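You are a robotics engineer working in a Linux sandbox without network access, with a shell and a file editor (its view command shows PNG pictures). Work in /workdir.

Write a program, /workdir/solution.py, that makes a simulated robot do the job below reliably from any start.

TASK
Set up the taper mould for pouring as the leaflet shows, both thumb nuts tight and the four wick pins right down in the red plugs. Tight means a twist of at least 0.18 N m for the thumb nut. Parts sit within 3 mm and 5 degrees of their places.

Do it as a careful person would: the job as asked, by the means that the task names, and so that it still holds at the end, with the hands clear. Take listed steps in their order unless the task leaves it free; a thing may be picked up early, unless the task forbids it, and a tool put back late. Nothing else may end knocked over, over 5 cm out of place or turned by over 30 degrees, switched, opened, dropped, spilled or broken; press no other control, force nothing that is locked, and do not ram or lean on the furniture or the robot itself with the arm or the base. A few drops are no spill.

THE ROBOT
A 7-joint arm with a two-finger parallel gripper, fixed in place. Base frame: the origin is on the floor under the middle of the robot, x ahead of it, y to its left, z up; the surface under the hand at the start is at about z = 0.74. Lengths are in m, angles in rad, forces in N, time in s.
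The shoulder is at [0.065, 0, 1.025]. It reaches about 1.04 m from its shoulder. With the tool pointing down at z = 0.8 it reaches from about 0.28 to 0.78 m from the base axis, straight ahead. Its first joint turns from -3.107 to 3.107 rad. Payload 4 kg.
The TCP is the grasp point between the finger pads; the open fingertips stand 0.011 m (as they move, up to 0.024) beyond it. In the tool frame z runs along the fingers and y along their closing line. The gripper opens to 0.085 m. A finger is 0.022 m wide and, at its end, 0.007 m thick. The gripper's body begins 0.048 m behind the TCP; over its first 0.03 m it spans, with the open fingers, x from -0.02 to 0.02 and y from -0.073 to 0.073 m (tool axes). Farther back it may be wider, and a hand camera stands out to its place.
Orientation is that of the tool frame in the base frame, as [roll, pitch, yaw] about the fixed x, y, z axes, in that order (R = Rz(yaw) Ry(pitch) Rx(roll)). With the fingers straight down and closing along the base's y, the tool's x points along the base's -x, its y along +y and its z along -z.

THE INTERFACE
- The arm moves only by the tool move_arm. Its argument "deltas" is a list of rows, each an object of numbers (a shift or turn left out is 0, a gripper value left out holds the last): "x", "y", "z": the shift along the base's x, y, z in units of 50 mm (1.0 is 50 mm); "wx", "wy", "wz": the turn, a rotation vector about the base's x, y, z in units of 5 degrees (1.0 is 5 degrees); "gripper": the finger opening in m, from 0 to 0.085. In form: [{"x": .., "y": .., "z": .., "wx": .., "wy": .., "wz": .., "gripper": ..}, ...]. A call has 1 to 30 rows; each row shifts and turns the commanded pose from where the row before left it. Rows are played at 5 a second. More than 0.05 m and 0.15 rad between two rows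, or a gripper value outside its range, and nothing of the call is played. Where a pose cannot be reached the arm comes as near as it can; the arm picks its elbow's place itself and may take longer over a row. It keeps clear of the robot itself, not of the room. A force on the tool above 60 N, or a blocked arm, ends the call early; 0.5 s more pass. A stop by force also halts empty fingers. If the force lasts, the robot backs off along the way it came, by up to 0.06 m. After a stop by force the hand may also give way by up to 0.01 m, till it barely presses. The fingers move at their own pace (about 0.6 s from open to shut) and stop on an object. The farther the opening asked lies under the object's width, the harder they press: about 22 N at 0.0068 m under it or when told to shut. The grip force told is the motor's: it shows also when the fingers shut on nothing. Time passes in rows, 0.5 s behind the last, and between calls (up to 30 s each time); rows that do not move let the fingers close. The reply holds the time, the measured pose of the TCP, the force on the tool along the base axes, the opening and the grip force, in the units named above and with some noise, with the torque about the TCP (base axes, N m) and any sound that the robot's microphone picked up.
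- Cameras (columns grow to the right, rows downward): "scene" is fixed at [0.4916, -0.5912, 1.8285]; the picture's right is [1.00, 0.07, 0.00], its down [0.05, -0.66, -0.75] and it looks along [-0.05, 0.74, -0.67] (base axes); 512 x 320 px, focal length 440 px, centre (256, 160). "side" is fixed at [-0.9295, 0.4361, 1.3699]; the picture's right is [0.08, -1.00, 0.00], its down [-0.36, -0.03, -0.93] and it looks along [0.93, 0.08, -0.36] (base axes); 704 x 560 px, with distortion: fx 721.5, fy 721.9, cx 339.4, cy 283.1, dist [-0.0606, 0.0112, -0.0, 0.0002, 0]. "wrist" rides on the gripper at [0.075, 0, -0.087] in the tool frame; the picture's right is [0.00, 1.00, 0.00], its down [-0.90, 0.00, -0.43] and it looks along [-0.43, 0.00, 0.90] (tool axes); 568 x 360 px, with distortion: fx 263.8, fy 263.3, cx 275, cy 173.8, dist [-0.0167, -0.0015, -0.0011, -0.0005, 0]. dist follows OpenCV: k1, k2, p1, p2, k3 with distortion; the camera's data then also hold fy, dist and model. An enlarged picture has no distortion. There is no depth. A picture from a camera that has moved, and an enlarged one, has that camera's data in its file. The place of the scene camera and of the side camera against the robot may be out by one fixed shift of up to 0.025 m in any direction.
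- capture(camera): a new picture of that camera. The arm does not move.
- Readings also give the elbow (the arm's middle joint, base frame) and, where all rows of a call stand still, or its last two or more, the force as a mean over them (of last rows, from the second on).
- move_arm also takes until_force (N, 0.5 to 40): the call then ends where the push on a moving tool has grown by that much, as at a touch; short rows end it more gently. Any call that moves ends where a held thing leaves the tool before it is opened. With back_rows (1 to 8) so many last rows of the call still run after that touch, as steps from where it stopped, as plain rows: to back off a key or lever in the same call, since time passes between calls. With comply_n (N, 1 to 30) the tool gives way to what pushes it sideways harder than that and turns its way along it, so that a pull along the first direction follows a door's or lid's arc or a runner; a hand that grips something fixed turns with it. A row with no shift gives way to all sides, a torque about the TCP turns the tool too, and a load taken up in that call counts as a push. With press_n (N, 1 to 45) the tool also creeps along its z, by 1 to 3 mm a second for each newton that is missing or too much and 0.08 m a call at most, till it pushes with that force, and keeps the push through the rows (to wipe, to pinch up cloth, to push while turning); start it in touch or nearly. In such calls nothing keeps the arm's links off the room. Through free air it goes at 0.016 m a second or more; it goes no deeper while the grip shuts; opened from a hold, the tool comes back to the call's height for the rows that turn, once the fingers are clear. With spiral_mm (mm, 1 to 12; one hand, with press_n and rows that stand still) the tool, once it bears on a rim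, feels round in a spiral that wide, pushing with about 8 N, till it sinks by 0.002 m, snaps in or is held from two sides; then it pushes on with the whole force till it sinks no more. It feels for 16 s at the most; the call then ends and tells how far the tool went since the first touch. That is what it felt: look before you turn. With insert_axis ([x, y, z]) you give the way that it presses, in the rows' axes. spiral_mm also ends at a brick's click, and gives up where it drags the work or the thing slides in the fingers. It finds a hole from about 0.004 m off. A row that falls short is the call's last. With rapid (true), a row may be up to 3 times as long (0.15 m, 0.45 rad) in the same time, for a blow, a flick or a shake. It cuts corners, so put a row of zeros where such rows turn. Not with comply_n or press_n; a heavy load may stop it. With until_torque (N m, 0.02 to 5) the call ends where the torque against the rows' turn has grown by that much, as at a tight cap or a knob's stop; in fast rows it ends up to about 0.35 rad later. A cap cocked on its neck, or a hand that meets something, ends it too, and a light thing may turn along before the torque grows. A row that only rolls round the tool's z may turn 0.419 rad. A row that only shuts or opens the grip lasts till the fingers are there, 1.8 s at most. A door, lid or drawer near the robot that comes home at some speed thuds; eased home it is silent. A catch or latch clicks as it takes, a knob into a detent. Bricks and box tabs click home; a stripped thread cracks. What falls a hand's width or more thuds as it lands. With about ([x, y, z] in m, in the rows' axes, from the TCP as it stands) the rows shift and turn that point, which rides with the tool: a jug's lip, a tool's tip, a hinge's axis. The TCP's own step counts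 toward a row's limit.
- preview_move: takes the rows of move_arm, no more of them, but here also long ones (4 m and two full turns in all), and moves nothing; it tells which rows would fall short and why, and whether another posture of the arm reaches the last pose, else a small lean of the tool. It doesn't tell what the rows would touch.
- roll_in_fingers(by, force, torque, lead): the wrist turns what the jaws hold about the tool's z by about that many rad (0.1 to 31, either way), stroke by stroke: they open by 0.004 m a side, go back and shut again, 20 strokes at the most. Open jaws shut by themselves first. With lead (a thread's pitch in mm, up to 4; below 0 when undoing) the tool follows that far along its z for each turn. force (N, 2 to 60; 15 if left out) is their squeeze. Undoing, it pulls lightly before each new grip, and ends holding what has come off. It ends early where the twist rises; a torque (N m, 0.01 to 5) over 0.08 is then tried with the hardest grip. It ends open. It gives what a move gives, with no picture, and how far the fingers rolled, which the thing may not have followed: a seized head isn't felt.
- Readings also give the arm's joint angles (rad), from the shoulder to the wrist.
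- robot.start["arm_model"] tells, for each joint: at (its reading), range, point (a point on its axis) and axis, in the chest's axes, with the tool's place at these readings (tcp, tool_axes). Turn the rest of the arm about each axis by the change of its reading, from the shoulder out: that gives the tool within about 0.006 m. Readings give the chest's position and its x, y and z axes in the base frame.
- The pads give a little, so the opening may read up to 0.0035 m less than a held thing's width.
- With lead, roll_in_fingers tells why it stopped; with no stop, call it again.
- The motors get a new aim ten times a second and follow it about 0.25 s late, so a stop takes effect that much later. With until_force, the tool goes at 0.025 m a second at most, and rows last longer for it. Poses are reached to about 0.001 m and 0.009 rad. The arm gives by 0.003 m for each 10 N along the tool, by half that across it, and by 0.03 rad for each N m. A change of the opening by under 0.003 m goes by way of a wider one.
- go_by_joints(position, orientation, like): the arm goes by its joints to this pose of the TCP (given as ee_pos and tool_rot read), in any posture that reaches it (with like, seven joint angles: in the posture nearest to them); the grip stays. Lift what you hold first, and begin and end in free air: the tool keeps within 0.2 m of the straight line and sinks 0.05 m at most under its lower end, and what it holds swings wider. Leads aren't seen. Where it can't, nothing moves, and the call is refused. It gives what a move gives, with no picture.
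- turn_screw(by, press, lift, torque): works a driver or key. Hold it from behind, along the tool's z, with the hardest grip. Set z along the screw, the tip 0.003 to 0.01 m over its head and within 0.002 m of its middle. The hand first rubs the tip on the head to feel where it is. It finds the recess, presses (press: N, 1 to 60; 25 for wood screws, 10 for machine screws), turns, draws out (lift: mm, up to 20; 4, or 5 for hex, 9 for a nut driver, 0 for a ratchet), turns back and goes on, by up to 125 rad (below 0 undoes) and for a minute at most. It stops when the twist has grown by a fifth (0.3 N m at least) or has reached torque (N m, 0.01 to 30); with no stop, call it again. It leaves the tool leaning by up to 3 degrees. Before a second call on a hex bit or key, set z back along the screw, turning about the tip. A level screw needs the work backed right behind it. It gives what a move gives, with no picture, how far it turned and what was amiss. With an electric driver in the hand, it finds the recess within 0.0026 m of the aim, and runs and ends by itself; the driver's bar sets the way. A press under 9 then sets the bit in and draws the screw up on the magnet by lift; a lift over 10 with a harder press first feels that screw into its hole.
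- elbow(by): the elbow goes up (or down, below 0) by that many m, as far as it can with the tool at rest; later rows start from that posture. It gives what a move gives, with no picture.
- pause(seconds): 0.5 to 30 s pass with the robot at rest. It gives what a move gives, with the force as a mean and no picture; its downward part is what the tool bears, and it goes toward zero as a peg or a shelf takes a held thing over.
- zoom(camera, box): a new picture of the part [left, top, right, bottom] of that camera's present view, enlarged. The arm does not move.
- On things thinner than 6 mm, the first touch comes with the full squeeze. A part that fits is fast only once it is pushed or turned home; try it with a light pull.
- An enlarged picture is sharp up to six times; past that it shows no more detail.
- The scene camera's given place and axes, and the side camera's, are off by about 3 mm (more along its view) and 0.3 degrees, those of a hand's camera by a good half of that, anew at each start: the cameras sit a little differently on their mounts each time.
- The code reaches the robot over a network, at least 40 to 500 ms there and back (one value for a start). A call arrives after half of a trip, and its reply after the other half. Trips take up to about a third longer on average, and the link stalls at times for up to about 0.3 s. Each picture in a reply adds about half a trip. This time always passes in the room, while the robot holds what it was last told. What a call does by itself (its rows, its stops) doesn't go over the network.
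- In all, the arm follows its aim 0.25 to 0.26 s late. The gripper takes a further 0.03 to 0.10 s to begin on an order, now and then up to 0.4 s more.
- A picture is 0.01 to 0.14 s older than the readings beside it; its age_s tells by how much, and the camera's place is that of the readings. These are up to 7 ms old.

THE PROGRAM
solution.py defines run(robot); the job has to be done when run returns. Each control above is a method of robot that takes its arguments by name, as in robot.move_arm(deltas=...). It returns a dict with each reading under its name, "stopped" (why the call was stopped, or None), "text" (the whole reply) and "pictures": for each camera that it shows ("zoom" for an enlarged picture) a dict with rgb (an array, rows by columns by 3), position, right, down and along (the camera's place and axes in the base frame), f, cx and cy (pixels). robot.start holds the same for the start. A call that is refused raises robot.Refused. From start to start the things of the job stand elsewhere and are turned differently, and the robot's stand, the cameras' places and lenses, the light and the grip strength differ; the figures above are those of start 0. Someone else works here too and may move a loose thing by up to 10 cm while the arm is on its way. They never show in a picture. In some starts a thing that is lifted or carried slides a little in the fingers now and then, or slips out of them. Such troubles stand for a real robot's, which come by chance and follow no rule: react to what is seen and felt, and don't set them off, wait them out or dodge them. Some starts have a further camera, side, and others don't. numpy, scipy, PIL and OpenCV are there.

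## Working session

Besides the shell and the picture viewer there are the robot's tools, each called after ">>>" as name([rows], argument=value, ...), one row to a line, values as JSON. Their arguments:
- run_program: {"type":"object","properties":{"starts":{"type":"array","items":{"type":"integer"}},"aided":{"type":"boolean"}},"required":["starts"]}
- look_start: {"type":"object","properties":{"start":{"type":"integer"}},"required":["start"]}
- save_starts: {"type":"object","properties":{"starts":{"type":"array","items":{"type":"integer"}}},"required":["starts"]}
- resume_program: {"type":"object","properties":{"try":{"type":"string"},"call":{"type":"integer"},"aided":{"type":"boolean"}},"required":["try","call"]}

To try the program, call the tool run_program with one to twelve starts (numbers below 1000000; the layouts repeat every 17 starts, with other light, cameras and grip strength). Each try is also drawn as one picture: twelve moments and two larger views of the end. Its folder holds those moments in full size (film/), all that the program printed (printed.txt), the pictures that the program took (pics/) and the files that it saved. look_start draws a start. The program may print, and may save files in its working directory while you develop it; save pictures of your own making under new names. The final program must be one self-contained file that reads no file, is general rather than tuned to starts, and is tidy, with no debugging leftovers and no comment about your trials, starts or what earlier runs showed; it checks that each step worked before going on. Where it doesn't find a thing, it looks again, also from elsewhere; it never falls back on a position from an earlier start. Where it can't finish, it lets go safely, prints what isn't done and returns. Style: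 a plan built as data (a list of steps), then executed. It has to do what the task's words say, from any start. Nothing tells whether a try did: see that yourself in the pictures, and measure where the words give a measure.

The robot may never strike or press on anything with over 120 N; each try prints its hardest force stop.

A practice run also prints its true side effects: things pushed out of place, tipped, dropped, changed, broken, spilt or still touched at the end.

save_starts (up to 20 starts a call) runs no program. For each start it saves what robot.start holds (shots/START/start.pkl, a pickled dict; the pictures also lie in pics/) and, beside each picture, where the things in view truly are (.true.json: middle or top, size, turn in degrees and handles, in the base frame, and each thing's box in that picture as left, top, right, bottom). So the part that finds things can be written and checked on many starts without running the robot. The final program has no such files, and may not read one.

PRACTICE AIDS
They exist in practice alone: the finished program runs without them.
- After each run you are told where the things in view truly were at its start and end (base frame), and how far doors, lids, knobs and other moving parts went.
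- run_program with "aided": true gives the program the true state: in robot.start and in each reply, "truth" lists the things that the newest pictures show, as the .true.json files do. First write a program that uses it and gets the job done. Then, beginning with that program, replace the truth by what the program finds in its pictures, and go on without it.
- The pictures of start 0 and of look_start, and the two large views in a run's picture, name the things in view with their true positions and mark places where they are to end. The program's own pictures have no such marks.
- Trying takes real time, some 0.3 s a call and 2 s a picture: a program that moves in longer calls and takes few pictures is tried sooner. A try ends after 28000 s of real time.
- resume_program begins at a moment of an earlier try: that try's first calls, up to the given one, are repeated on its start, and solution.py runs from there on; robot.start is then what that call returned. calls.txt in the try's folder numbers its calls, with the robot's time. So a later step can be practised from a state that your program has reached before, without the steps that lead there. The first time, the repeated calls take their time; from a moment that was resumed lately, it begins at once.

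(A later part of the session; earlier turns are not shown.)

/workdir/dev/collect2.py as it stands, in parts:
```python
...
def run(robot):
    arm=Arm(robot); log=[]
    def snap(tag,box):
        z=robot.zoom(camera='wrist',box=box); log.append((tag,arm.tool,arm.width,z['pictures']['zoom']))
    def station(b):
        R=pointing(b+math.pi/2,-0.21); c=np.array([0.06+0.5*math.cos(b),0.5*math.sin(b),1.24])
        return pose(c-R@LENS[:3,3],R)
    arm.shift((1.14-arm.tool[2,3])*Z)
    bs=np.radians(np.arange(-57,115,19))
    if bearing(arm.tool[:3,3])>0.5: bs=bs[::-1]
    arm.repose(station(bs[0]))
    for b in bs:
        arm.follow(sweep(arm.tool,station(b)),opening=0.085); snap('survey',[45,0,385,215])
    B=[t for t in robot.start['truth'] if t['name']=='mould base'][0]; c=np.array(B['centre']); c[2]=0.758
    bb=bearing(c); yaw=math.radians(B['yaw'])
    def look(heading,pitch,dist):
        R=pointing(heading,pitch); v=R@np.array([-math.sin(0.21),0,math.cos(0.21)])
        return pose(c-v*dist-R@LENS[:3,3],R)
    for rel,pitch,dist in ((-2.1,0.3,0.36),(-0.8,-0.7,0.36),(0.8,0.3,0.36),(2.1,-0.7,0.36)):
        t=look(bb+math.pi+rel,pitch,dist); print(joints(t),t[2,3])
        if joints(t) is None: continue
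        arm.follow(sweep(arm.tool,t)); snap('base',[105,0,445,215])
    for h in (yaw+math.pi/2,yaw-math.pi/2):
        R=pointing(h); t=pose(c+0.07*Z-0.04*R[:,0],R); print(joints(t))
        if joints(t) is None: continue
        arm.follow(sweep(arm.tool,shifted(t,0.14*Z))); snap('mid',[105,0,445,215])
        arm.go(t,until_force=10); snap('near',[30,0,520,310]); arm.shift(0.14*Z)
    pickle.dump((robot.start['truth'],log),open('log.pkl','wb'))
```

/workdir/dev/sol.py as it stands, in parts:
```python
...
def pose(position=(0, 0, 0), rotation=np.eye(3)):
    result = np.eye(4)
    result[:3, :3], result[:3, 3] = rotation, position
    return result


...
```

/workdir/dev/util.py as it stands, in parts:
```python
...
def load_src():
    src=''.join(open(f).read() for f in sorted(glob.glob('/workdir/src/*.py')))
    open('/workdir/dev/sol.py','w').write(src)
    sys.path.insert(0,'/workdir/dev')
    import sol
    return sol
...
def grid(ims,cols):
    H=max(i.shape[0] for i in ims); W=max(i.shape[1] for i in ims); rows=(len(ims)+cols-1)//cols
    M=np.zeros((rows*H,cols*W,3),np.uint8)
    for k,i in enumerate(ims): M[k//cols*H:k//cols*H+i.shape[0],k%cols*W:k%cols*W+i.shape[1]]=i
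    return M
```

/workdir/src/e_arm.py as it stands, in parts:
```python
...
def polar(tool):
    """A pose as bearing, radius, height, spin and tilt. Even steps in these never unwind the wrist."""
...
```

>>> run_program(starts=[51,52,53,54,55,56,57,58,59], aided=true)

```text
start 51: the program crashed; ended at 2 s after 2 calls; force stops 0; side effects: none; picture: runs/012_start51/film.png
truly, at the start (base frame, m): mould base middle [0.357, 0.356, 0.817], turned -153.0 degrees; tip plug middle [0.009, 0.647, 0.752], turned -180.0 degrees; tip plug middle [0.129, 0.548, 0.752], turned -19.0 degrees; tip plug middle [0.306, 0.462, 0.752], turned 130.0 degrees; tip plug middle [0.144, 0.383, 0.752], turned 47.0 degrees; mould tube middle [0.105, 0.61, 0.785], turned 169.0 degrees; mould tube middle [0.273, 0.606, 0.795], turned -19.0 degrees; mould tube middle [0.013, 0.492, 0.785], turned 99.0 degrees; mould tube middle [0.354, 0.572, 0.785], turned -52.0 degrees; pouring head middle [0.265, 0.803, 0.752], turned 116.0 degrees; pin guide middle [0.7, 0.291, 0.756], turned -45.0 degrees; wick pin middle [0.605, 0.262, 0.812], turned -48.0 degrees; wick pin middle [0.638, 0.225, 0.812], turned -48.0 degrees; wick pin middle [0.669, 0.188, 0.812], turned -48.0 degrees; wick pin middle [0.703, 0.151, 0.812], turned -48.0 degrees; thumb nut middle [0.541, 0.347, 0.747], turned 99.0 degrees
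truly, at the end (base frame, m): mould base middle [0.357, 0.356, 0.817], turned -153.0 degrees; tip plug middle [0.009, 0.647, 0.752], turned -180.0 degrees; tip plug middle [0.129, 0.548, 0.752], turned -19.0 degrees; tip plug middle [0.306, 0.462, 0.752], turned 130.0 degrees; tip plug middle [0.144, 0.383, 0.752], turned 47.0 degrees; mould tube middle [0.105, 0.61, 0.785], turned 169.0 degrees; mould tube middle [0.273, 0.606, 0.795], turned -19.0 degrees; mould tube middle [0.013, 0.492, 0.785], turned 99.0 degrees; mould tube middle [0.354, 0.572, 0.785], turned -52.0 degrees; pouring head middle [0.265, 0.803, 0.752], turned 116.0 degrees; pin guide middle [0.7, 0.291, 0.756], turned -45.0 degrees; wick pin middle [0.605, 0.262, 0.812], turned -48.0 degrees; wick pin middle [0.638, 0.225, 0.812], turned -48.0 degrees; wick pin middle [0.669, 0.188, 0.812], turned -48.0 degrees; wick pin middle [0.703, 0.151, 0.812], turned -48.0 degrees; thumb nut middle [0.541, 0.347, 0.747], turned 99.0 degrees
Traceback (most recent call last):
  File "solution.py", line 536, in run
    arm.repose(station(bs[0]))
    ~~~~~~~~~~^^^^^^^^^^^^^^^^
  File "solution.py", line 506, in repose
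    self.note(self.robot.go_by_joints(position=tool[:3, 3].tolist(), orientation=orientation.tolist(),
              ~~~~~~~~~~~~~~~~~~~~~~~^^^^^^^^^^^^^^^^^^^^^^^^^^^^^^^^^^^^^^^^^^^^^^^^^^^^^^^^^^^^^^^^^
Refused: it found no way there; nothing moved

start 52: the program ran to its end; ended at 81 s after 38 calls; force stops 0; side effects: none; picture: runs/012_start52/film.png
truly, at the start (base frame, m): mould base middle [0.495, 0.015, 0.817], turned 180.0 degrees; tip plug middle [0.465, 0.445, 0.752], turned -38.0 degrees; tip plug middle [0.542, 0.44, 0.752], turned -108.0 degrees; tip plug middle [0.521, 0.257, 0.752], turned -74.0 degrees; tip plug middle [0.406, 0.255, 0.752], turned 139.0 degrees; mould tube middle [0.609, 0.505, 0.785], turned -147.0 degrees; mould tube middle [0.474, 0.141, 0.785], turned -114.0 degrees; mould tube middle [0.643, 0.119, 0.785], turned -77.0 degrees; mould tube middle [0.649, 0.564, 0.785], turned 7.0 degrees; pouring head middle [0.768, 0.486, 0.752], turned 116.0 degrees; pin guide middle [0.693, -0.192, 0.756], turned -88.0 degrees; wick pin middle [0.592, -0.102, 0.812], turned -85.0 degrees; wick pin middle [0.596, -0.152, 0.812], turned -85.0 degrees; wick pin middle [0.598, -0.201, 0.812], turned -85.0 degrees; wick pin middle [0.602, -0.251, 0.812], turned -85.0 degrees; thumb nut middle [0.451, -0.118, 0.747], turned -122.0 degrees
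truly, at the end (base frame, m): mould base middle [0.495, 0.015, 0.817], turned 180.0 degrees; tip plug middle [0.465, 0.445, 0.752], turned -38.0 degrees; tip plug middle [0.542, 0.44, 0.752], turned -108.0 degrees; tip plug middle [0.521, 0.257, 0.752], turned -74.0 degrees; tip plug middle [0.406, 0.255, 0.752], turned 139.0 degrees; mould tube middle [0.609, 0.505, 0.785], turned -147.0 degrees; mould tube middle [0.474, 0.141, 0.785], turned -114.0 degrees; mould tube middle [0.643, 0.119, 0.785], turned -77.0 degrees; mould tube middle [0.649, 0.564, 0.785], turned 7.0 degrees; pouring head middle [0.768, 0.486, 0.752], turned 116.0 degrees; pin guide middle [0.693, -0.192, 0.756], turned -88.0 degrees; wick pin middle [0.592, -0.102, 0.812], turned -85.0 degrees; wick pin middle [0.596, -0.152, 0.812], turned -85.0 degrees; wick pin middle [0.598, -0.201, 0.812], turned -85.0 degrees; wick pin middle [0.602, -0.251, 0.812], turned -85.0 degrees; thumb nut middle [0.451, -0.118, 0.747], turned -122.0 degrees
[-0.36271691355331726, 0.22102679699698424, 0.0, 1.771476273250766, -0.3298367105357741, 1.1301442829674933, -1.5639151714326829] 1.0112377636981433
[1.0162723854884035, 0.26280913358929214, 0.0, 2.147078079509146, 0.8003137672099246, 1.0713729250770057, -2.3022256604944] 0.9607822322630666
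[0.25110627407689023, 0.656342744109405, 0.0, 1.0789090218259927, 0.1641368482626603, 1.6578208535197507, 0.5769448324019798] 1.0112377636981433
None 0.9607822322630666
[-0.057408114636799644, 0.5825057068497996, 0.0, 1.8517826411152238, -0.0, 0.7073043056247702, 1.628204441431696]
[0.1257694207605277, 0.5869251186014369, 0.0, 1.8423517688003943, -0.0, 0.7123157661879621, -1.6965657475554243]

start 53: the program ran to its end; ended at 64 s after 37 calls; force stops 0; side effects: none; picture: runs/012_start53/film.png
truly, at the start (base frame, m): mould base middle [0.571, 0.151, 0.817], turned -104.0 degrees; tip plug middle [0.418, 0.489, 0.752], turned 166.0 degrees; tip plug middle [0.371, 0.435, 0.752], turned 149.0 degrees; tip plug middle [0.434, 0.359, 0.752], turned -54.0 degrees; tip plug middle [0.342, 0.234, 0.752], turned -37.0 degrees; mould tube middle [0.335, 0.374, 0.785], turned 28.0 degrees; mould tube middle [0.557, 0.34, 0.795], turned -83.0 degrees; mould tube middle [0.631, 0.48, 0.785], turned -124.0 degrees; mould tube middle [0.452, 0.125, 0.785], turned -14.0 degrees; pouring head middle [0.592, 0.6, 0.752], turned 175.0 degrees; pin guide middle [0.647, -0.152, 0.756], turned -90.0 degrees; wick pin middle [0.544, -0.066, 0.812], turned -83.0 degrees; wick pin middle [0.55, -0.116, 0.812], turned -83.0 degrees; wick pin middle [0.554, -0.165, 0.812], turned -83.0 degrees; wick pin middle [0.56, -0.214, 0.812], turned -83.0 degrees; thumb nut middle [0.479, -0.019, 0.747], turned -98.0 degrees
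truly, at the end (base frame, m): mould base middle [0.571, 0.151, 0.817], turned -104.0 degrees; tip plug middle [0.418, 0.489, 0.752], turned 166.0 degrees; tip plug middle [0.371, 0.435, 0.752], turned 149.0 degrees; tip plug middle [0.434, 0.359, 0.752], turned -54.0 degrees; tip plug middle [0.342, 0.234, 0.752], turned -37.0 degrees; mould tube middle [0.335, 0.374, 0.785], turned 28.0 degrees; mould tube middle [0.557, 0.34, 0.795], turned -83.0 degrees; mould tube middle [0.631, 0.48, 0.785], turned -124.0 degrees; mould tube middle [0.452, 0.125, 0.785], turned -14.0 degrees; pouring head middle [0.592, 0.6, 0.752], turned 175.0 degrees; pin guide middle [0.647, -0.152, 0.756], turned -90.0 degrees; wick pin middle [0.544, -0.066, 0.812], turned -83.0 degrees; wick pin middle [0.55, -0.116, 0.812], turned -83.0 degrees; wick pin middle [0.554, -0.165, 0.812], turned -83.0 degrees; wick pin middle [0.56, -0.214, 0.812], turned -83.0 degrees; thumb nut middle [0.479, -0.019, 0.747], turned -98.0 degrees
[-0.02955109226854766, 0.4239630792099779, 0.0, 1.4761057976497736, -0.31589268329651154, 1.194106555858556, -1.6730864552512565] 1.0112377636981433
[1.0552184233537603, 0.3800368664093806, 0.0, 1.9584580370526146, 0.8650132202493843, 1.0092297485630215, -2.1254969955939167] 0.9607822322630666
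None 1.0112377636981433
None 0.9607822322630666
[0.251592624259595, 0.8172891724873014, 0.0, 1.3456045806615191, -0.0, 0.9786989004409725, 2.645653934050992]
[0.3279907715487291, 0.688111287744027, 0.0, 1.6253464071875046, -0.0, 0.8281349586582615, -0.5723368668279349]

start 54: the program crashed; ended at 2 s after 2 calls; force stops 0; side effects: none; picture: runs/012_start54/film.png
truly, at the start (base frame, m): mould base middle [0.427, 0.026, 0.817], turned -172.0 degrees; tip plug middle [0.551, 0.556, 0.752], turned -168.0 degrees; tip plug middle [0.475, 0.398, 0.752], turned -141.0 degrees; tip plug middle [0.495, 0.318, 0.752], turned -91.0 degrees; tip plug middle [0.514, 0.166, 0.752], turned -65.0 degrees; mould tube middle [0.445, 0.14, 0.785], turned -109.0 degrees; mould tube middle [0.604, 0.574, 0.785], turned -20.0 degrees; mould tube middle [0.41, 0.351, 0.785], turned 37.0 degrees; mould tube middle [0.639, 0.009, 0.785], turned 91.0 degrees; pouring head middle [0.624, 0.382, 0.752], turned -93.0 degrees; pin guide middle [0.632, -0.174, 0.756], turned -83.0 degrees; wick pin middle [0.532, -0.139, 0.812], turned -91.0 degrees; wick pin middle [0.531, -0.189, 0.812], turned -91.0 degrees; wick pin middle [0.528, -0.237, 0.812], turned -91.0 degrees; wick pin middle [0.527, -0.287, 0.812], turned -91.0 degrees; thumb nut middle [0.493, -0.07, 0.747], turned -79.0 degrees
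truly, at the end (base frame, m): mould base middle [0.427, 0.026, 0.817], turned -172.0 degrees; tip plug middle [0.551, 0.556, 0.752], turned -168.0 degrees; tip plug middle [0.475, 0.398, 0.752], turned -141.0 degrees; tip plug middle [0.495, 0.318, 0.752], turned -91.0 degrees; tip plug middle [0.514, 0.166, 0.752], turned -65.0 degrees; mould tube middle [0.445, 0.14, 0.785], turned -109.0 degrees; mould tube middle [0.604, 0.574, 0.785], turned -20.0 degrees; mould tube middle [0.41, 0.351, 0.785], turned 37.0 degrees; mould tube middle [0.639, 0.009, 0.785], turned 91.0 degrees; pouring head middle [0.624, 0.382, 0.752], turned -93.0 degrees; pin guide middle [0.632, -0.174, 0.756], turned -83.0 degrees; wick pin middle [0.532, -0.139, 0.812], turned -91.0 degrees; wick pin middle [0.531, -0.189, 0.812], turned -91.0 degrees; wick pin middle [0.528, -0.237, 0.812], turned -91.0 degrees; wick pin middle [0.527, -0.287, 0.812], turned -91.0 degrees; thumb nut middle [0.493, -0.07, 0.747], turned -79.0 degrees
Traceback (most recent call last):
  File "solution.py", line 536, in run
    arm.repose(station(bs[0]))
    ~~~~~~~~~~^^^^^^^^^^^^^^^^
  File "solution.py", line 506, in repose
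    self.note(self.robot.go_by_joints(position=tool[:3, 3].tolist(), orientation=orientation.tolist(),
              ~~~~~~~~~~~~~~~~~~~~~~~^^^^^^^^^^^^^^^^^^^^^^^^^^^^^^^^^^^^^^^^^^^^^^^^^^^^^^^^^^^^^^^^^
Refused: it found no way there; nothing moved

start 55: the program crashed; ended at 2 s after 2 calls; force stops 0; side effects: none; picture: runs/012_start55/film.png
truly, at the start (base frame, m): mould base middle [0.407, 0.377, 0.817], turned 45.0 degrees; tip plug middle [0.096, 0.661, 0.752], turned 165.0 degrees; tip plug middle [0.097, 0.488, 0.752], turned -137.0 degrees; tip plug middle [0.182, 0.446, 0.752], turned 121.0 degrees; tip plug middle [0.235, 0.511, 0.752], turned 109.0 degrees; mould tube middle [0.335, 0.566, 0.785], turned 119.0 degrees; mould tube middle [0.384, 0.487, 0.785], turned -136.0 degrees; mould tube middle [0.131, 0.83, 0.785], turned -108.0 degrees; mould tube middle [0.237, 0.598, 0.785], turned 24.0 degrees; pouring head middle [0.288, 0.741, 0.752], turned -42.0 degrees; pin guide middle [0.711, 0.351, 0.756], turned -45.0 degrees; wick pin middle [0.565, 0.37, 0.812], turned -45.0 degrees; wick pin middle [0.6, 0.335, 0.812], turned -45.0 degrees; wick pin middle [0.633, 0.299, 0.812], turned -45.0 degrees; wick pin middle [0.669, 0.264, 0.812], turned -45.0 degrees; thumb nut middle [0.45, 0.26, 0.747], turned 18.0 degrees
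truly, at the end (base frame, m): mould base middle [0.407, 0.377, 0.817], turned 45.0 degrees; tip plug middle [0.096, 0.661, 0.752], turned 165.0 degrees; tip plug middle [0.097, 0.488, 0.752], turned -137.0 degrees; tip plug middle [0.182, 0.446, 0.752], turned 121.0 degrees; tip plug middle [0.235, 0.511, 0.752], turned 109.0 degrees; mould tube middle [0.335, 0.566, 0.785], turned 119.0 degrees; mould tube middle [0.384, 0.487, 0.785], turned -136.0 degrees; mould tube middle [0.131, 0.83, 0.785], turned -108.0 degrees; mould tube middle [0.237, 0.598, 0.785], turned 24.0 degrees; pouring head middle [0.288, 0.741, 0.752], turned -42.0 degrees; pin guide middle [0.711, 0.351, 0.756], turned -45.0 degrees; wick pin middle [0.565, 0.37, 0.812], turned -45.0 degrees; wick pin middle [0.6, 0.335, 0.812], turned -45.0 degrees; wick pin middle [0.633, 0.299, 0.812], turned -45.0 degrees; wick pin middle [0.669, 0.264, 0.812], turned -45.0 degrees; thumb nut middle [0.45, 0.26, 0.747], turned 18.0 degrees
Traceback (most recent call last):
  File "solution.py", line 536, in run
    arm.repose(station(bs[0]))
    ~~~~~~~~~~^^^^^^^^^^^^^^^^
  File "solution.py", line 506, in repose
    self.note(self.robot.go_by_joints(position=tool[:3, 3].tolist(), orientation=orientation.tolist(),
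              ~~~~~~~~~~~~~~~~~~~~~~~^^^^^^^^^^^^^^^^^^^^^^^^^^^^^^^^^^^^^^^^^^^^^^^^^^^^^^^^^^^^^^^^^
Refused: it found no way there; nothing moved

start 56: the program crashed; ended at 1 s after 2 calls; force stops 0; side effects: none; picture: runs/012_start56/film.png
truly, at the start (base frame, m): mould base middle [0.492, 0.159, 0.817], turned 25.0 degrees; tip plug middle [0.578, 0.549, 0.752], turned -8.0 degrees; tip plug middle [0.399, 0.386, 0.752], turned -100.0 degrees; tip plug middle [0.463, 0.429, 0.752], turned -110.0 degrees; tip plug middle [0.479, 0.347, 0.752], turned -8.0 degrees; mould tube middle [0.343, 0.404, 0.785], turned 53.0 degrees; mould tube middle [0.437, 0.548, 0.785], turned 124.0 degrees; mould tube middle [0.556, 0.488, 0.795], turned 68.0 degrees; mould tube middle [0.609, 0.431, 0.775], turned 29.0 degrees; pouring head middle [0.638, 0.445, 0.752], turned -88.0 degrees; pin guide middle [0.651, -0.155, 0.756], turned -90.0 degrees; wick pin middle [0.565, -0.059, 0.812], turned -96.0 degrees; wick pin middle [0.56, -0.109, 0.812], turned -96.0 degrees; wick pin middle [0.553, -0.157, 0.812], turned -96.0 degrees; wick pin middle [0.548, -0.207, 0.812], turned -96.0 degrees; thumb nut middle [0.349, 0.016, 0.747], turned -93.0 degrees
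truly, at the end (base frame, m): mould base middle [0.492, 0.159, 0.817], turned 25.0 degrees; tip plug middle [0.578, 0.549, 0.752], turned -8.0 degrees; tip plug middle [0.399, 0.386, 0.752], turned -100.0 degrees; tip plug middle [0.463, 0.429, 0.752], turned -110.0 degrees; tip plug middle [0.479, 0.347, 0.752], turned -8.0 degrees; mould tube middle [0.343, 0.404, 0.785], turned 53.0 degrees; mould tube middle [0.437, 0.548, 0.785], turned 124.0 degrees; mould tube middle [0.556, 0.488, 0.795], turned 68.0 degrees; mould tube middle [0.609, 0.431, 0.775], turned 29.0 degrees; pouring head middle [0.638, 0.445, 0.752], turned -88.0 degrees; pin guide middle [0.651, -0.155, 0.756], turned -90.0 degrees; wick pin middle [0.565, -0.059, 0.812], turned -96.0 degrees; wick pin middle [0.56, -0.109, 0.812], turned -96.0 degrees; wick pin middle [0.553, -0.157, 0.812], turned -96.0 degrees; wick pin middle [0.548, -0.207, 0.812], turned -96.0 degrees; thumb nut middle [0.349, 0.016, 0.747], turned -93.0 degrees
Traceback (most recent call last):
  File "solution.py", line 536, in run
    arm.repose(station(bs[0]))
    ~~~~~~~~~~^^^^^^^^^^^^^^^^
  File "solution.py", line 506, in repose
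    self.note(self.robot.go_by_joints(position=tool[:3, 3].tolist(), orientation=orientation.tolist(),
              ~~~~~~~~~~~~~~~~~~~~~~~^^^^^^^^^^^^^^^^^^^^^^^^^^^^^^^^^^^^^^^^^^^^^^^^^^^^^^^^^^^^^^^^^
Refused: it found no way there; nothing moved

start 57: the program ran to its end; ended at 80 s after 39 calls; force stops 0; side effects: none; picture: runs/012_start57/film.png
truly, at the start (base frame, m): mould base middle [0.478, -0.075, 0.817], turned 14.0 degrees; tip plug middle [0.51, 0.46, 0.752], turned 57.0 degrees; tip plug middle [0.337, 0.279, 0.752], turned -122.0 degrees; tip plug middle [0.581, 0.129, 0.752], turned -147.0 degrees; tip plug middle [0.525, 0.053, 0.752], turned -164.0 degrees; mould tube middle [0.764, 0.303, 0.785], turned 77.0 degrees; mould tube middle [0.345, 0.4, 0.785], turned -29.0 degrees; mould tube middle [0.477, 0.332, 0.785], turned 56.0 degrees; mould tube middle [0.437, 0.092, 0.785], turned -162.0 degrees; pouring head middle [0.641, 0.264, 0.752], turned -90.0 degrees; pin guide middle [0.646, -0.321, 0.756], turned -91.0 degrees; wick pin middle [0.558, -0.209, 0.812], turned -91.0 degrees; wick pin middle [0.557, -0.259, 0.812], turned -91.0 degrees; wick pin middle [0.553, -0.308, 0.812], turned -91.0 degrees; wick pin middle [0.552, -0.358, 0.812], turned -91.0 degrees; thumb nut middle [0.467, -0.254, 0.747], turned -89.0 degrees
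truly, at the end (base frame, m): mould base middle [0.478, -0.075, 0.817], turned 14.0 degrees; tip plug middle [0.51, 0.46, 0.752], turned 57.0 degrees; tip plug middle [0.337, 0.279, 0.752], turned -122.0 degrees; tip plug middle [0.581, 0.129, 0.752], turned -147.0 degrees; tip plug middle [0.525, 0.053, 0.752], turned -164.0 degrees; mould tube middle [0.764, 0.303, 0.785], turned 77.0 degrees; mould tube middle [0.345, 0.4, 0.785], turned -29.0 degrees; mould tube middle [0.477, 0.332, 0.785], turned 56.0 degrees; mould tube middle [0.437, 0.092, 0.785], turned -162.0 degrees; pouring head middle [0.641, 0.264, 0.752], turned -90.0 degrees; pin guide middle [0.646, -0.321, 0.756], turned -91.0 degrees; wick pin middle [0.558, -0.209, 0.812], turned -91.0 degrees; wick pin middle [0.557, -0.259, 0.812], turned -91.0 degrees; wick pin middle [0.553, -0.308, 0.812], turned -91.0 degrees; wick pin middle [0.552, -0.358, 0.812], turned -91.0 degrees; thumb nut middle [0.467, -0.254, 0.747], turned -89.0 degrees
[-0.5858091674773509, 0.19945047352944612, 0.0, 1.7996698204391326, -0.33080436016434356, 1.1271607478155794, -1.5509699936155779] 1.0112377636981433
[0.8323351252695057, 0.2518847801901575, 0.0, 2.163591358553689, 0.7885943722842467, 1.0807960807270087, -2.3216396357223315] 0.9607822322630666
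[0.0431881709865248, 0.6292641057650707, 0.0, 1.12805869953145, 0.1628436166889023, 1.6366991822021584, 0.569359105348012] 1.0112377636981433
None 0.9607822322630666
[-0.08839535335693247, 0.5416243987996877, 0.0, 1.9388136678217816, -0.0, 0.6611545869683241, -1.238054878158758]
[-0.26008858367406146, 0.5935484954570829, 0.0, 1.8282098490445073, -0.0, 0.7198343090882028, 2.075231005748164]

start 58: the program ran to its end; ended at 57 s after 31 calls; force stops 0; side effects: none; picture: runs/012_start58/film.png
truly, at the start (base frame, m): mould base middle [0.487, 0.417, 0.817], turned -45.0 degrees; tip plug middle [0.074, 0.575, 0.752], turned 14.0 degrees; tip plug middle [0.13, 0.381, 0.752], turned -60.0 degrees; tip plug middle [0.238, 0.351, 0.752], turned -52.0 degrees; tip plug middle [0.283, 0.277, 0.752], turned -123.0 degrees; mould tube middle [0.376, 0.402, 0.785], turned -52.0 degrees; mould tube middle [0.299, 0.339, 0.785], turned 12.0 degrees; mould tube middle [0.425, 0.314, 0.785], turned -72.0 degrees; mould tube middle [0.284, 0.461, 0.785], turned -81.0 degrees; pouring head middle [0.338, 0.765, 0.752], turned 92.0 degrees; pin guide middle [0.737, 0.242, 0.756], turned -46.0 degrees; wick pin middle [0.605, 0.245, 0.812], turned -43.0 degrees; wick pin middle [0.641, 0.211, 0.812], turned -43.0 degrees; wick pin middle [0.675, 0.176, 0.812], turned -43.0 degrees; wick pin middle [0.712, 0.142, 0.812], turned -43.0 degrees; thumb nut middle [0.479, 0.261, 0.747], turned -57.0 degrees
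truly, at the end (base frame, m): mould base middle [0.487, 0.417, 0.817], turned -45.0 degrees; tip plug middle [0.074, 0.575, 0.752], turned 14.0 degrees; tip plug middle [0.13, 0.381, 0.752], turned -60.0 degrees; tip plug middle [0.238, 0.351, 0.752], turned -52.0 degrees; tip plug middle [0.283, 0.277, 0.752], turned -123.0 degrees; mould tube middle [0.376, 0.402, 0.785], turned -52.0 degrees; mould tube middle [0.299, 0.339, 0.785], turned 12.0 degrees; mould tube middle [0.425, 0.314, 0.785], turned -72.0 degrees; mould tube middle [0.284, 0.461, 0.785], turned -81.0 degrees; pouring head middle [0.338, 0.765, 0.752], turned 92.0 degrees; pin guide middle [0.737, 0.242, 0.756], turned -46.0 degrees; wick pin middle [0.605, 0.245, 0.812], turned -43.0 degrees; wick pin middle [0.641, 0.211, 0.812], turned -43.0 degrees; wick pin middle [0.675, 0.176, 0.812], turned -43.0 degrees; wick pin middle [0.712, 0.142, 0.812], turned -43.0 degrees; thumb nut middle [0.479, 0.261, 0.747], turned -57.0 degrees
[0.4941898392853213, 0.5669935787059106, 0.0, 1.2383318626746191, -0.3041638815886473, 1.2733563873141265, -1.7400687338369942] 1.0112377636981433
[1.4380205785369917, 0.46958399514034554, 0.0, 1.8023471765902062, 0.870095421049415, 0.9936565064734918, -2.0063222542543895] 0.9607822322630664
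None 1.0112377636981433
None 0.9607822322630666
None
[0.7726993280078012, 0.7956573003672557, 0.0, 1.3926508934677313, -0.0, 0.9532844597548065, 0.012698835389647457]

start 59: the program ran to its end; ended at 76 s after 38 calls; force stops 0; side effects: none; picture: runs/012_start59/film.png
truly, at the start (base frame, m): mould base middle [0.446, 0.046, 0.817], turned -174.0 degrees; tip plug middle [0.355, 0.333, 0.752], turned -92.0 degrees; tip plug middle [0.415, 0.231, 0.752], turned -64.0 degrees; tip plug middle [0.471, 0.274, 0.752], turned 81.0 degrees; tip plug middle [0.383, 0.159, 0.752], turned 58.0 degrees; mould tube middle [0.471, 0.151, 0.785], turned -97.0 degrees; mould tube middle [0.728, 0.245, 0.785], turned 72.0 degrees; mould tube middle [0.572, 0.243, 0.795], turned -79.0 degrees; mould tube middle [0.413, 0.282, 0.785], turned -78.0 degrees; pouring head middle [0.633, 0.296, 0.752], turned -89.0 degrees; pin guide middle [0.637, -0.327, 0.756], turned -90.0 degrees; wick pin middle [0.545, -0.113, 0.812], turned -90.0 degrees; wick pin middle [0.545, -0.163, 0.812], turned -90.0 degrees; wick pin middle [0.543, -0.212, 0.812], turned -90.0 degrees; wick pin middle [0.542, -0.262, 0.812], turned -90.0 degrees; thumb nut middle [0.373, -0.172, 0.747], turned 26.0 degrees
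truly, at the end (base frame, m): mould base middle [0.446, 0.046, 0.817], turned -174.0 degrees; tip plug middle [0.355, 0.333, 0.752], turned -92.0 degrees; tip plug middle [0.415, 0.231, 0.752], turned -64.0 degrees; tip plug middle [0.471, 0.274, 0.752], turned 81.0 degrees; tip plug middle [0.383, 0.159, 0.752], turned 58.0 degrees; mould tube middle [0.471, 0.151, 0.785], turned -97.0 degrees; mould tube middle [0.728, 0.245, 0.785], turned 72.0 degrees; mould tube middle [0.572, 0.243, 0.795], turned -79.0 degrees; mould tube middle [0.413, 0.282, 0.785], turned -78.0 degrees; pouring head middle [0.633, 0.296, 0.752], turned -89.0 degrees; pin guide middle [0.637, -0.327, 0.756], turned -90.0 degrees; wick pin middle [0.545, -0.113, 0.812], turned -90.0 degrees; wick pin middle [0.545, -0.163, 0.812], turned -90.0 degrees; wick pin middle [0.543, -0.212, 0.812], turned -90.0 degrees; wick pin middle [0.542, -0.262, 0.812], turned -90.0 degrees; thumb nut middle [0.373, -0.172, 0.747], turned 26.0 degrees
[-0.33207067474570046, 0.12632759584007258, 0.0, 1.8903129254940352, -0.3329326379334363, 1.1231169723105439, -1.5043856401289255] 1.0112377636981433
[1.231486422818241, 0.2182188100983511, 0.0, 2.213210521393006, 0.7416159758583828, 1.1162468621428494, -2.3889144634758748] 0.9607822322630664
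[0.35442717963378034, 0.5422601277344585, 0.0, 1.2810341158396463, 0.15868853390430004, 1.5739345051698213, 0.5442468700792835] 1.011237763698143
None 0.9607822322630666
[0.015937719656675866, 0.5111099074576676, 0.0, 2.003511233616953, -0.0, 0.6269715125151729, 1.659578362257881]
[0.22099441803397052, 0.5128084998756427, 0.0, 1.999916216745479, -0.0, 0.6288679369686717, -1.6870709897092064]
```

```bash
cd /workdir && python3 - <<'EOF'
import sys; sys.path.insert(0,'/workdir/dev')
from util import *
S=load_src()
from scipy.spatial.transform import Rotation as R
for f in sorted(glob.glob('shots/*/start.pkl'),key=lambda s:int(s.split('/')[1]))[:24]:
    s=pickle.load(open(f,'rb')); t=S.pose(s['ee_pos'],R.from_euler('xyz',s['tool_rot']).as_matrix())
    print(f.split('/')[1],S.polar(t)[:4],np.array(s['joint angles']))
EOF
```

```text
0 [ 1.52  0.45  1.06  1.62] [ 1.48  0.35 -0.05  1.38  0.02  1.41  1.61]
1 [ 0.91  0.41  1.09  2.23] [ 0.91  0.24 -0.01  1.45  0.00  1.46  2.23]
2 [ 0.07  0.43  1.05  3.07] [-0.67  0.55 -1.22  1.48  0.52  1.47  2.59]
3 [-0.12  0.40  1.10 -3.02] [ 0.83  0.56  1.63  1.47 -0.56  1.68 -2.40]
4 [ 0.22  0.44  1.04  2.92] [-0.46  0.56 -1.13  1.46  0.50  1.44  2.46]
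5 [ 0.50  0.41  1.09  2.64] [ 0.01  0.29 -0.67  1.44  0.18  1.47  2.47]
6 [ 0.90  0.34  1.12  2.25] [ 0.87  0.05 -0.02  1.58  0.00  1.51  2.25]
7 [ 1.46  0.43  1.06  1.68] [ 1.43  0.28 -0.04  1.46  0.01  1.40  1.68]
8 [ 0.62  0.49  1.03  2.52] [ 0.45  0.48 -0.27  1.32  0.13  1.36  2.42]
9 [ 0.85  0.42  1.05  2.29] [ 0.86  0.27  0.01  1.53 -0.00  1.35  2.29]
10 [-0.55  0.49  1.04 -2.59] [-0.17  0.48  0.62  1.31 -0.28  1.43 -2.36]
11 [ 0.91  0.42  1.04  2.24] [ 0.89  0.28 -0.01  1.55  0.00  1.31  2.23]
12 [ 0.04  0.38  1.05  3.10] [ 2.17 -0.71  1.41  1.69  0.70  1.59  2.33]
13 [ 0.07  0.45  1.01  3.07] [-0.61  0.65 -1.19  1.48  0.60  1.42  2.54]
14 [ 1.87  0.45  1.08  1.27] [ 1.55  0.36 -0.46  1.35  0.16  1.46  1.13]
15 [ 0.15  0.38  1.09  2.99] [ 2.29 -0.61  1.46  1.57  0.61  1.64  2.34]
16 [-0.22  0.44  1.08 -2.92] [ 0.60  0.63  1.53  1.42 -0.64  1.67 -2.29]
17 [ 0.72  0.50  1.05  2.42] [ 0.72  0.46  0.00  1.25  0.00  1.44  2.42]
18 [ 0.20  0.37  1.12  2.94] [-0.76  0.45 -1.48  1.46  0.45  1.63  2.46]
22 [ 0.50  0.38  1.11  2.64] [-0.01  0.21 -0.65  1.46  0.13  1.51  2.51]
32 [ 0.53  0.41  1.08  2.61] [ 0.07  0.29 -0.63  1.46  0.17  1.45  2.44]
34 [ 1.47  0.41  1.09  1.67] [ 1.42  0.25 -0.06  1.45  0.02  1.45  1.66]
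35 [ 0.43  0.40  1.08  2.71] [ 0.03  0.27 -0.54  1.47  0.14  1.45  2.58]
39 [ 1.33  0.44  1.05  1.81] [ 1.32  0.32 -0.01  1.44  0.00  1.38  1.81]
```

```bash
cd /workdir && sed -i 's/arm.repose(station(bs\[0\]))/arm.repose(station(bearing(arm.tool[:3,3])))/; s/; print(joints(t),t\[2,3\])//; s/; print(joints(t))//' dev/collect2.py && cat src/*.py dev/collect2.py > solution.py
```

```text
(no output)
```

>>> run_program(starts=[51,55,56,66], aided=true)

```text
start 51: the program ran to its end; ended at 78 s after 38 calls; force stops 0; side effects: none; picture: runs/013_start51/film.png
truly, at the start (base frame, m): mould base middle [0.357, 0.356, 0.817], turned -153.0 degrees; tip plug middle [0.009, 0.647, 0.752], turned -180.0 degrees; tip plug middle [0.129, 0.548, 0.752], turned -19.0 degrees; tip plug middle [0.306, 0.462, 0.752], turned 130.0 degrees; tip plug middle [0.144, 0.383, 0.752], turned 47.0 degrees; mould tube middle [0.105, 0.61, 0.785], turned 169.0 degrees; mould tube middle [0.273, 0.606, 0.795], turned -19.0 degrees; mould tube middle [0.013, 0.492, 0.785], turned 99.0 degrees; mould tube middle [0.354, 0.572, 0.785], turned -52.0 degrees; pouring head middle [0.265, 0.803, 0.752], turned 116.0 degrees; pin guide middle [0.7, 0.291, 0.756], turned -45.0 degrees; wick pin middle [0.605, 0.262, 0.812], turned -48.0 degrees; wick pin middle [0.638, 0.225, 0.812], turned -48.0 degrees; wick pin middle [0.669, 0.188, 0.812], turned -48.0 degrees; wick pin middle [0.703, 0.151, 0.812], turned -48.0 degrees; thumb nut middle [0.541, 0.347, 0.747], turned 99.0 degrees
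truly, at the end (base frame, m): mould base middle [0.357, 0.356, 0.817], turned -153.0 degrees; tip plug middle [0.009, 0.647, 0.752], turned -180.0 degrees; tip plug middle [0.129, 0.548, 0.752], turned -19.0 degrees; tip plug middle [0.306, 0.462, 0.752], turned 130.0 degrees; tip plug middle [0.144, 0.383, 0.752], turned 47.0 degrees; mould tube middle [0.105, 0.61, 0.785], turned 169.0 degrees; mould tube middle [0.273, 0.606, 0.795], turned -19.0 degrees; mould tube middle [0.013, 0.492, 0.785], turned 99.0 degrees; mould tube middle [0.354, 0.572, 0.785], turned -52.0 degrees; pouring head middle [0.265, 0.803, 0.752], turned 116.0 degrees; pin guide middle [0.7, 0.291, 0.756], turned -45.0 degrees; wick pin middle [0.605, 0.262, 0.812], turned -48.0 degrees; wick pin middle [0.638, 0.225, 0.812], turned -48.0 degrees; wick pin middle [0.669, 0.188, 0.812], turned -48.0 degrees; wick pin middle [0.703, 0.151, 0.812], turned -48.0 degrees; thumb nut middle [0.541, 0.347, 0.747], turned 99.0 degrees

start 55: the program crashed; ended at 2 s after 2 calls; force stops 0; side effects: none; picture: runs/013_start55/film.png
truly, at the start (base frame, m): mould base middle [0.407, 0.377, 0.817], turned 45.0 degrees; tip plug middle [0.096, 0.661, 0.752], turned 165.0 degrees; tip plug middle [0.097, 0.488, 0.752], turned -137.0 degrees; tip plug middle [0.182, 0.446, 0.752], turned 121.0 degrees; tip plug middle [0.235, 0.511, 0.752], turned 109.0 degrees; mould tube middle [0.335, 0.566, 0.785], turned 119.0 degrees; mould tube middle [0.384, 0.487, 0.785], turned -136.0 degrees; mould tube middle [0.131, 0.83, 0.785], turned -108.0 degrees; mould tube middle [0.237, 0.598, 0.785], turned 24.0 degrees; pouring head middle [0.288, 0.741, 0.752], turned -42.0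 degrees; pin guide middle [0.711, 0.351, 0.756], turned -45.0 degrees; wick pin middle [0.565, 0.37, 0.812], turned -45.0 degrees; wick pin middle [0.6, 0.335, 0.812], turned -45.0 degrees; wick pin middle [0.633, 0.299, 0.812], turned -45.0 degrees; wick pin middle [0.669, 0.264, 0.812], turned -45.0 degrees; thumb nut middle [0.45, 0.26, 0.747], turned 18.0 degrees
truly, at the end (base frame, m): mould base middle [0.407, 0.377, 0.817], turned 45.0 degrees; tip plug middle [0.096, 0.661, 0.752], turned 165.0 degrees; tip plug middle [0.097, 0.488, 0.752], turned -137.0 degrees; tip plug middle [0.182, 0.446, 0.752], turned 121.0 degrees; tip plug middle [0.235, 0.511, 0.752], turned 109.0 degrees; mould tube middle [0.335, 0.566, 0.785], turned 119.0 degrees; mould tube middle [0.384, 0.487, 0.785], turned -136.0 degrees; mould tube middle [0.131, 0.83, 0.785], turned -108.0 degrees; mould tube middle [0.237, 0.598, 0.785], turned 24.0 degrees; pouring head middle [0.288, 0.741, 0.752], turned -42.0 degrees; pin guide middle [0.711, 0.351, 0.756], turned -45.0 degrees; wick pin middle [0.565, 0.37, 0.812], turned -45.0 degrees; wick pin middle [0.6, 0.335, 0.812], turned -45.0 degrees; wick pin middle [0.633, 0.299, 0.812], turned -45.0 degrees; wick pin middle [0.669, 0.264, 0.812], turned -45.0 degrees; thumb nut middle [0.45, 0.26, 0.747], turned 18.0 degrees
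Traceback (most recent call last):
  File "solution.py", line 536, in run
    arm.repose(station(bearing(arm.tool[:3,3])))
    ~~~~~~~~~~^^^^^^^^^^^^^^^^^^^^^^^^^^^^^^^^^^
  File "solution.py", line 506, in repose
    self.note(self.robot.go_by_joints(position=tool[:3, 3].tolist(), orientation=orientation.tolist(),
              ~~~~~~~~~~~~~~~~~~~~~~~^^^^^^^^^^^^^^^^^^^^^^^^^^^^^^^^^^^^^^^^^^^^^^^^^^^^^^^^^^^^^^^^^
Refused: it found no way there; nothing moved

start 56: the program ran to its end; ended at 73 s after 38 calls; force stops 0; side effects: none; picture: runs/013_start56/film.png
truly, at the start (base frame, m): mould base middle [0.492, 0.159, 0.817], turned 25.0 degrees; tip plug middle [0.578, 0.549, 0.752], turned -8.0 degrees; tip plug middle [0.399, 0.386, 0.752], turned -100.0 degrees; tip plug middle [0.463, 0.429, 0.752], turned -110.0 degrees; tip plug middle [0.479, 0.347, 0.752], turned -8.0 degrees; mould tube middle [0.343, 0.404, 0.785], turned 53.0 degrees; mould tube middle [0.437, 0.548, 0.785], turned 124.0 degrees; mould tube middle [0.556, 0.488, 0.795], turned 68.0 degrees; mould tube middle [0.609, 0.431, 0.775], turned 29.0 degrees; pouring head middle [0.638, 0.445, 0.752], turned -88.0 degrees; pin guide middle [0.651, -0.155, 0.756], turned -90.0 degrees; wick pin middle [0.565, -0.059, 0.812], turned -96.0 degrees; wick pin middle [0.56, -0.109, 0.812], turned -96.0 degrees; wick pin middle [0.553, -0.157, 0.812], turned -96.0 degrees; wick pin middle [0.548, -0.207, 0.812], turned -96.0 degrees; thumb nut middle [0.349, 0.016, 0.747], turned -93.0 degrees
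truly, at the end (base frame, m): mould base middle [0.492, 0.159, 0.817], turned 25.0 degrees; tip plug middle [0.578, 0.549, 0.752], turned -8.0 degrees; tip plug middle [0.399, 0.386, 0.752], turned -100.0 degrees; tip plug middle [0.463, 0.429, 0.752], turned -110.0 degrees; tip plug middle [0.479, 0.347, 0.752], turned -8.0 degrees; mould tube middle [0.343, 0.404, 0.785], turned 53.0 degrees; mould tube middle [0.437, 0.548, 0.785], turned 124.0 degrees; mould tube middle [0.556, 0.488, 0.795], turned 68.0 degrees; mould tube middle [0.609, 0.431, 0.775], turned 29.0 degrees; pouring head middle [0.638, 0.445, 0.752], turned -88.0 degrees; pin guide middle [0.651, -0.155, 0.756], turned -90.0 degrees; wick pin middle [0.565, -0.059, 0.812], turned -96.0 degrees; wick pin middle [0.56, -0.109, 0.812], turned -96.0 degrees; wick pin middle [0.553, -0.157, 0.812], turned -96.0 degrees; wick pin middle [0.548, -0.207, 0.812], turned -96.0 degrees; thumb nut middle [0.349, 0.016, 0.747], turned -93.0 degrees

start 66: the program ran to its end; ended at 96 s after 41 calls; force stops 0; side effects: none; picture: runs/013_start66/film.png
truly, at the start (base frame, m): mould base middle [0.425, 0.063, 0.817], turned 21.0 degrees; tip plug middle [0.325, 0.433, 0.752], turned -18.0 degrees; tip plug middle [0.328, 0.333, 0.752], turned -26.0 degrees; tip plug middle [0.514, 0.264, 0.752], turned 8.0 degrees; tip plug middle [0.366, 0.205, 0.752], turned -147.0 degrees; mould tube middle [0.556, 0.46, 0.785], turned -62.0 degrees; mould tube middle [0.652, 0.1, 0.785], turned 94.0 degrees; mould tube middle [0.55, 0.185, 0.753], turned -83.0 degrees; mould tube middle [0.611, 0.002, 0.785], turned -71.0 degrees; pouring head middle [0.725, 0.483, 0.752], turned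 65.0 degrees; pin guide middle [0.641, -0.213, 0.756], turned -93.0 degrees; wick pin middle [0.532, -0.147, 0.812], turned -87.0 degrees; wick pin middle [0.535, -0.197, 0.812], turned -87.0 degrees; wick pin middle [0.535, -0.246, 0.812], turned -87.0 degrees; wick pin middle [0.538, -0.296, 0.812], turned -87.0 degrees; thumb nut middle [0.355, -0.072, 0.747], turned -56.0 degrees
truly, at the end (base frame, m): mould base middle [0.425, 0.063, 0.817], turned 21.0 degrees; tip plug middle [0.325, 0.433, 0.752], turned -18.0 degrees; tip plug middle [0.328, 0.333, 0.752], turned -26.0 degrees; tip plug middle [0.514, 0.264, 0.752], turned 8.0 degrees; tip plug middle [0.366, 0.205, 0.752], turned -147.0 degrees; mould tube middle [0.556, 0.46, 0.785], turned -62.0 degrees; mould tube middle [0.652, 0.1, 0.785], turned 94.0 degrees; mould tube middle [0.55, 0.185, 0.753], turned -83.0 degrees; mould tube middle [0.611, 0.002, 0.785], turned -71.0 degrees; pouring head middle [0.725, 0.483, 0.752], turned 65.0 degrees; pin guide middle [0.641, -0.213, 0.756], turned -93.0 degrees; wick pin middle [0.532, -0.147, 0.812], turned -87.0 degrees; wick pin middle [0.535, -0.197, 0.812], turned -87.0 degrees; wick pin middle [0.535, -0.246, 0.812], turned -87.0 degrees; wick pin middle [0.538, -0.296, 0.812], turned -87.0 degrees; thumb nut middle [0.355, -0.072, 0.747], turned -56.0 degrees
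```

```bash
cd /workdir && cat >> dev/util.py <<'EOF'
def logs():
    out={}
    for f in sorted(glob.glob('/workdir/runs/01[23]_start*/log.pkl')):
        out[int(f.split('start')[1].split('/')[0])]=pickle.load(open(f,'rb'))
    return out
EOF
python3 - <<'EOF'
import sys; sys.path.insert(0,'/workdir/dev')
from util import *
L=logs(); print(L.keys())
ims=[np.ascontiguousarray(z['rgb'][...,::-1]) for t,tool,w,z in L[56][1] if t=='survey']
ims+=[np.ascontiguousarray(z['rgb'][...,::-1]) for t,tool,w,z in L[56][1] if t=='near']
cv2.imwrite('/tmp/m1.png',grid(ims,3))
EOF
```

```text
dict_keys([52, 53, 57, 58, 59, 51, 56, 66])
```

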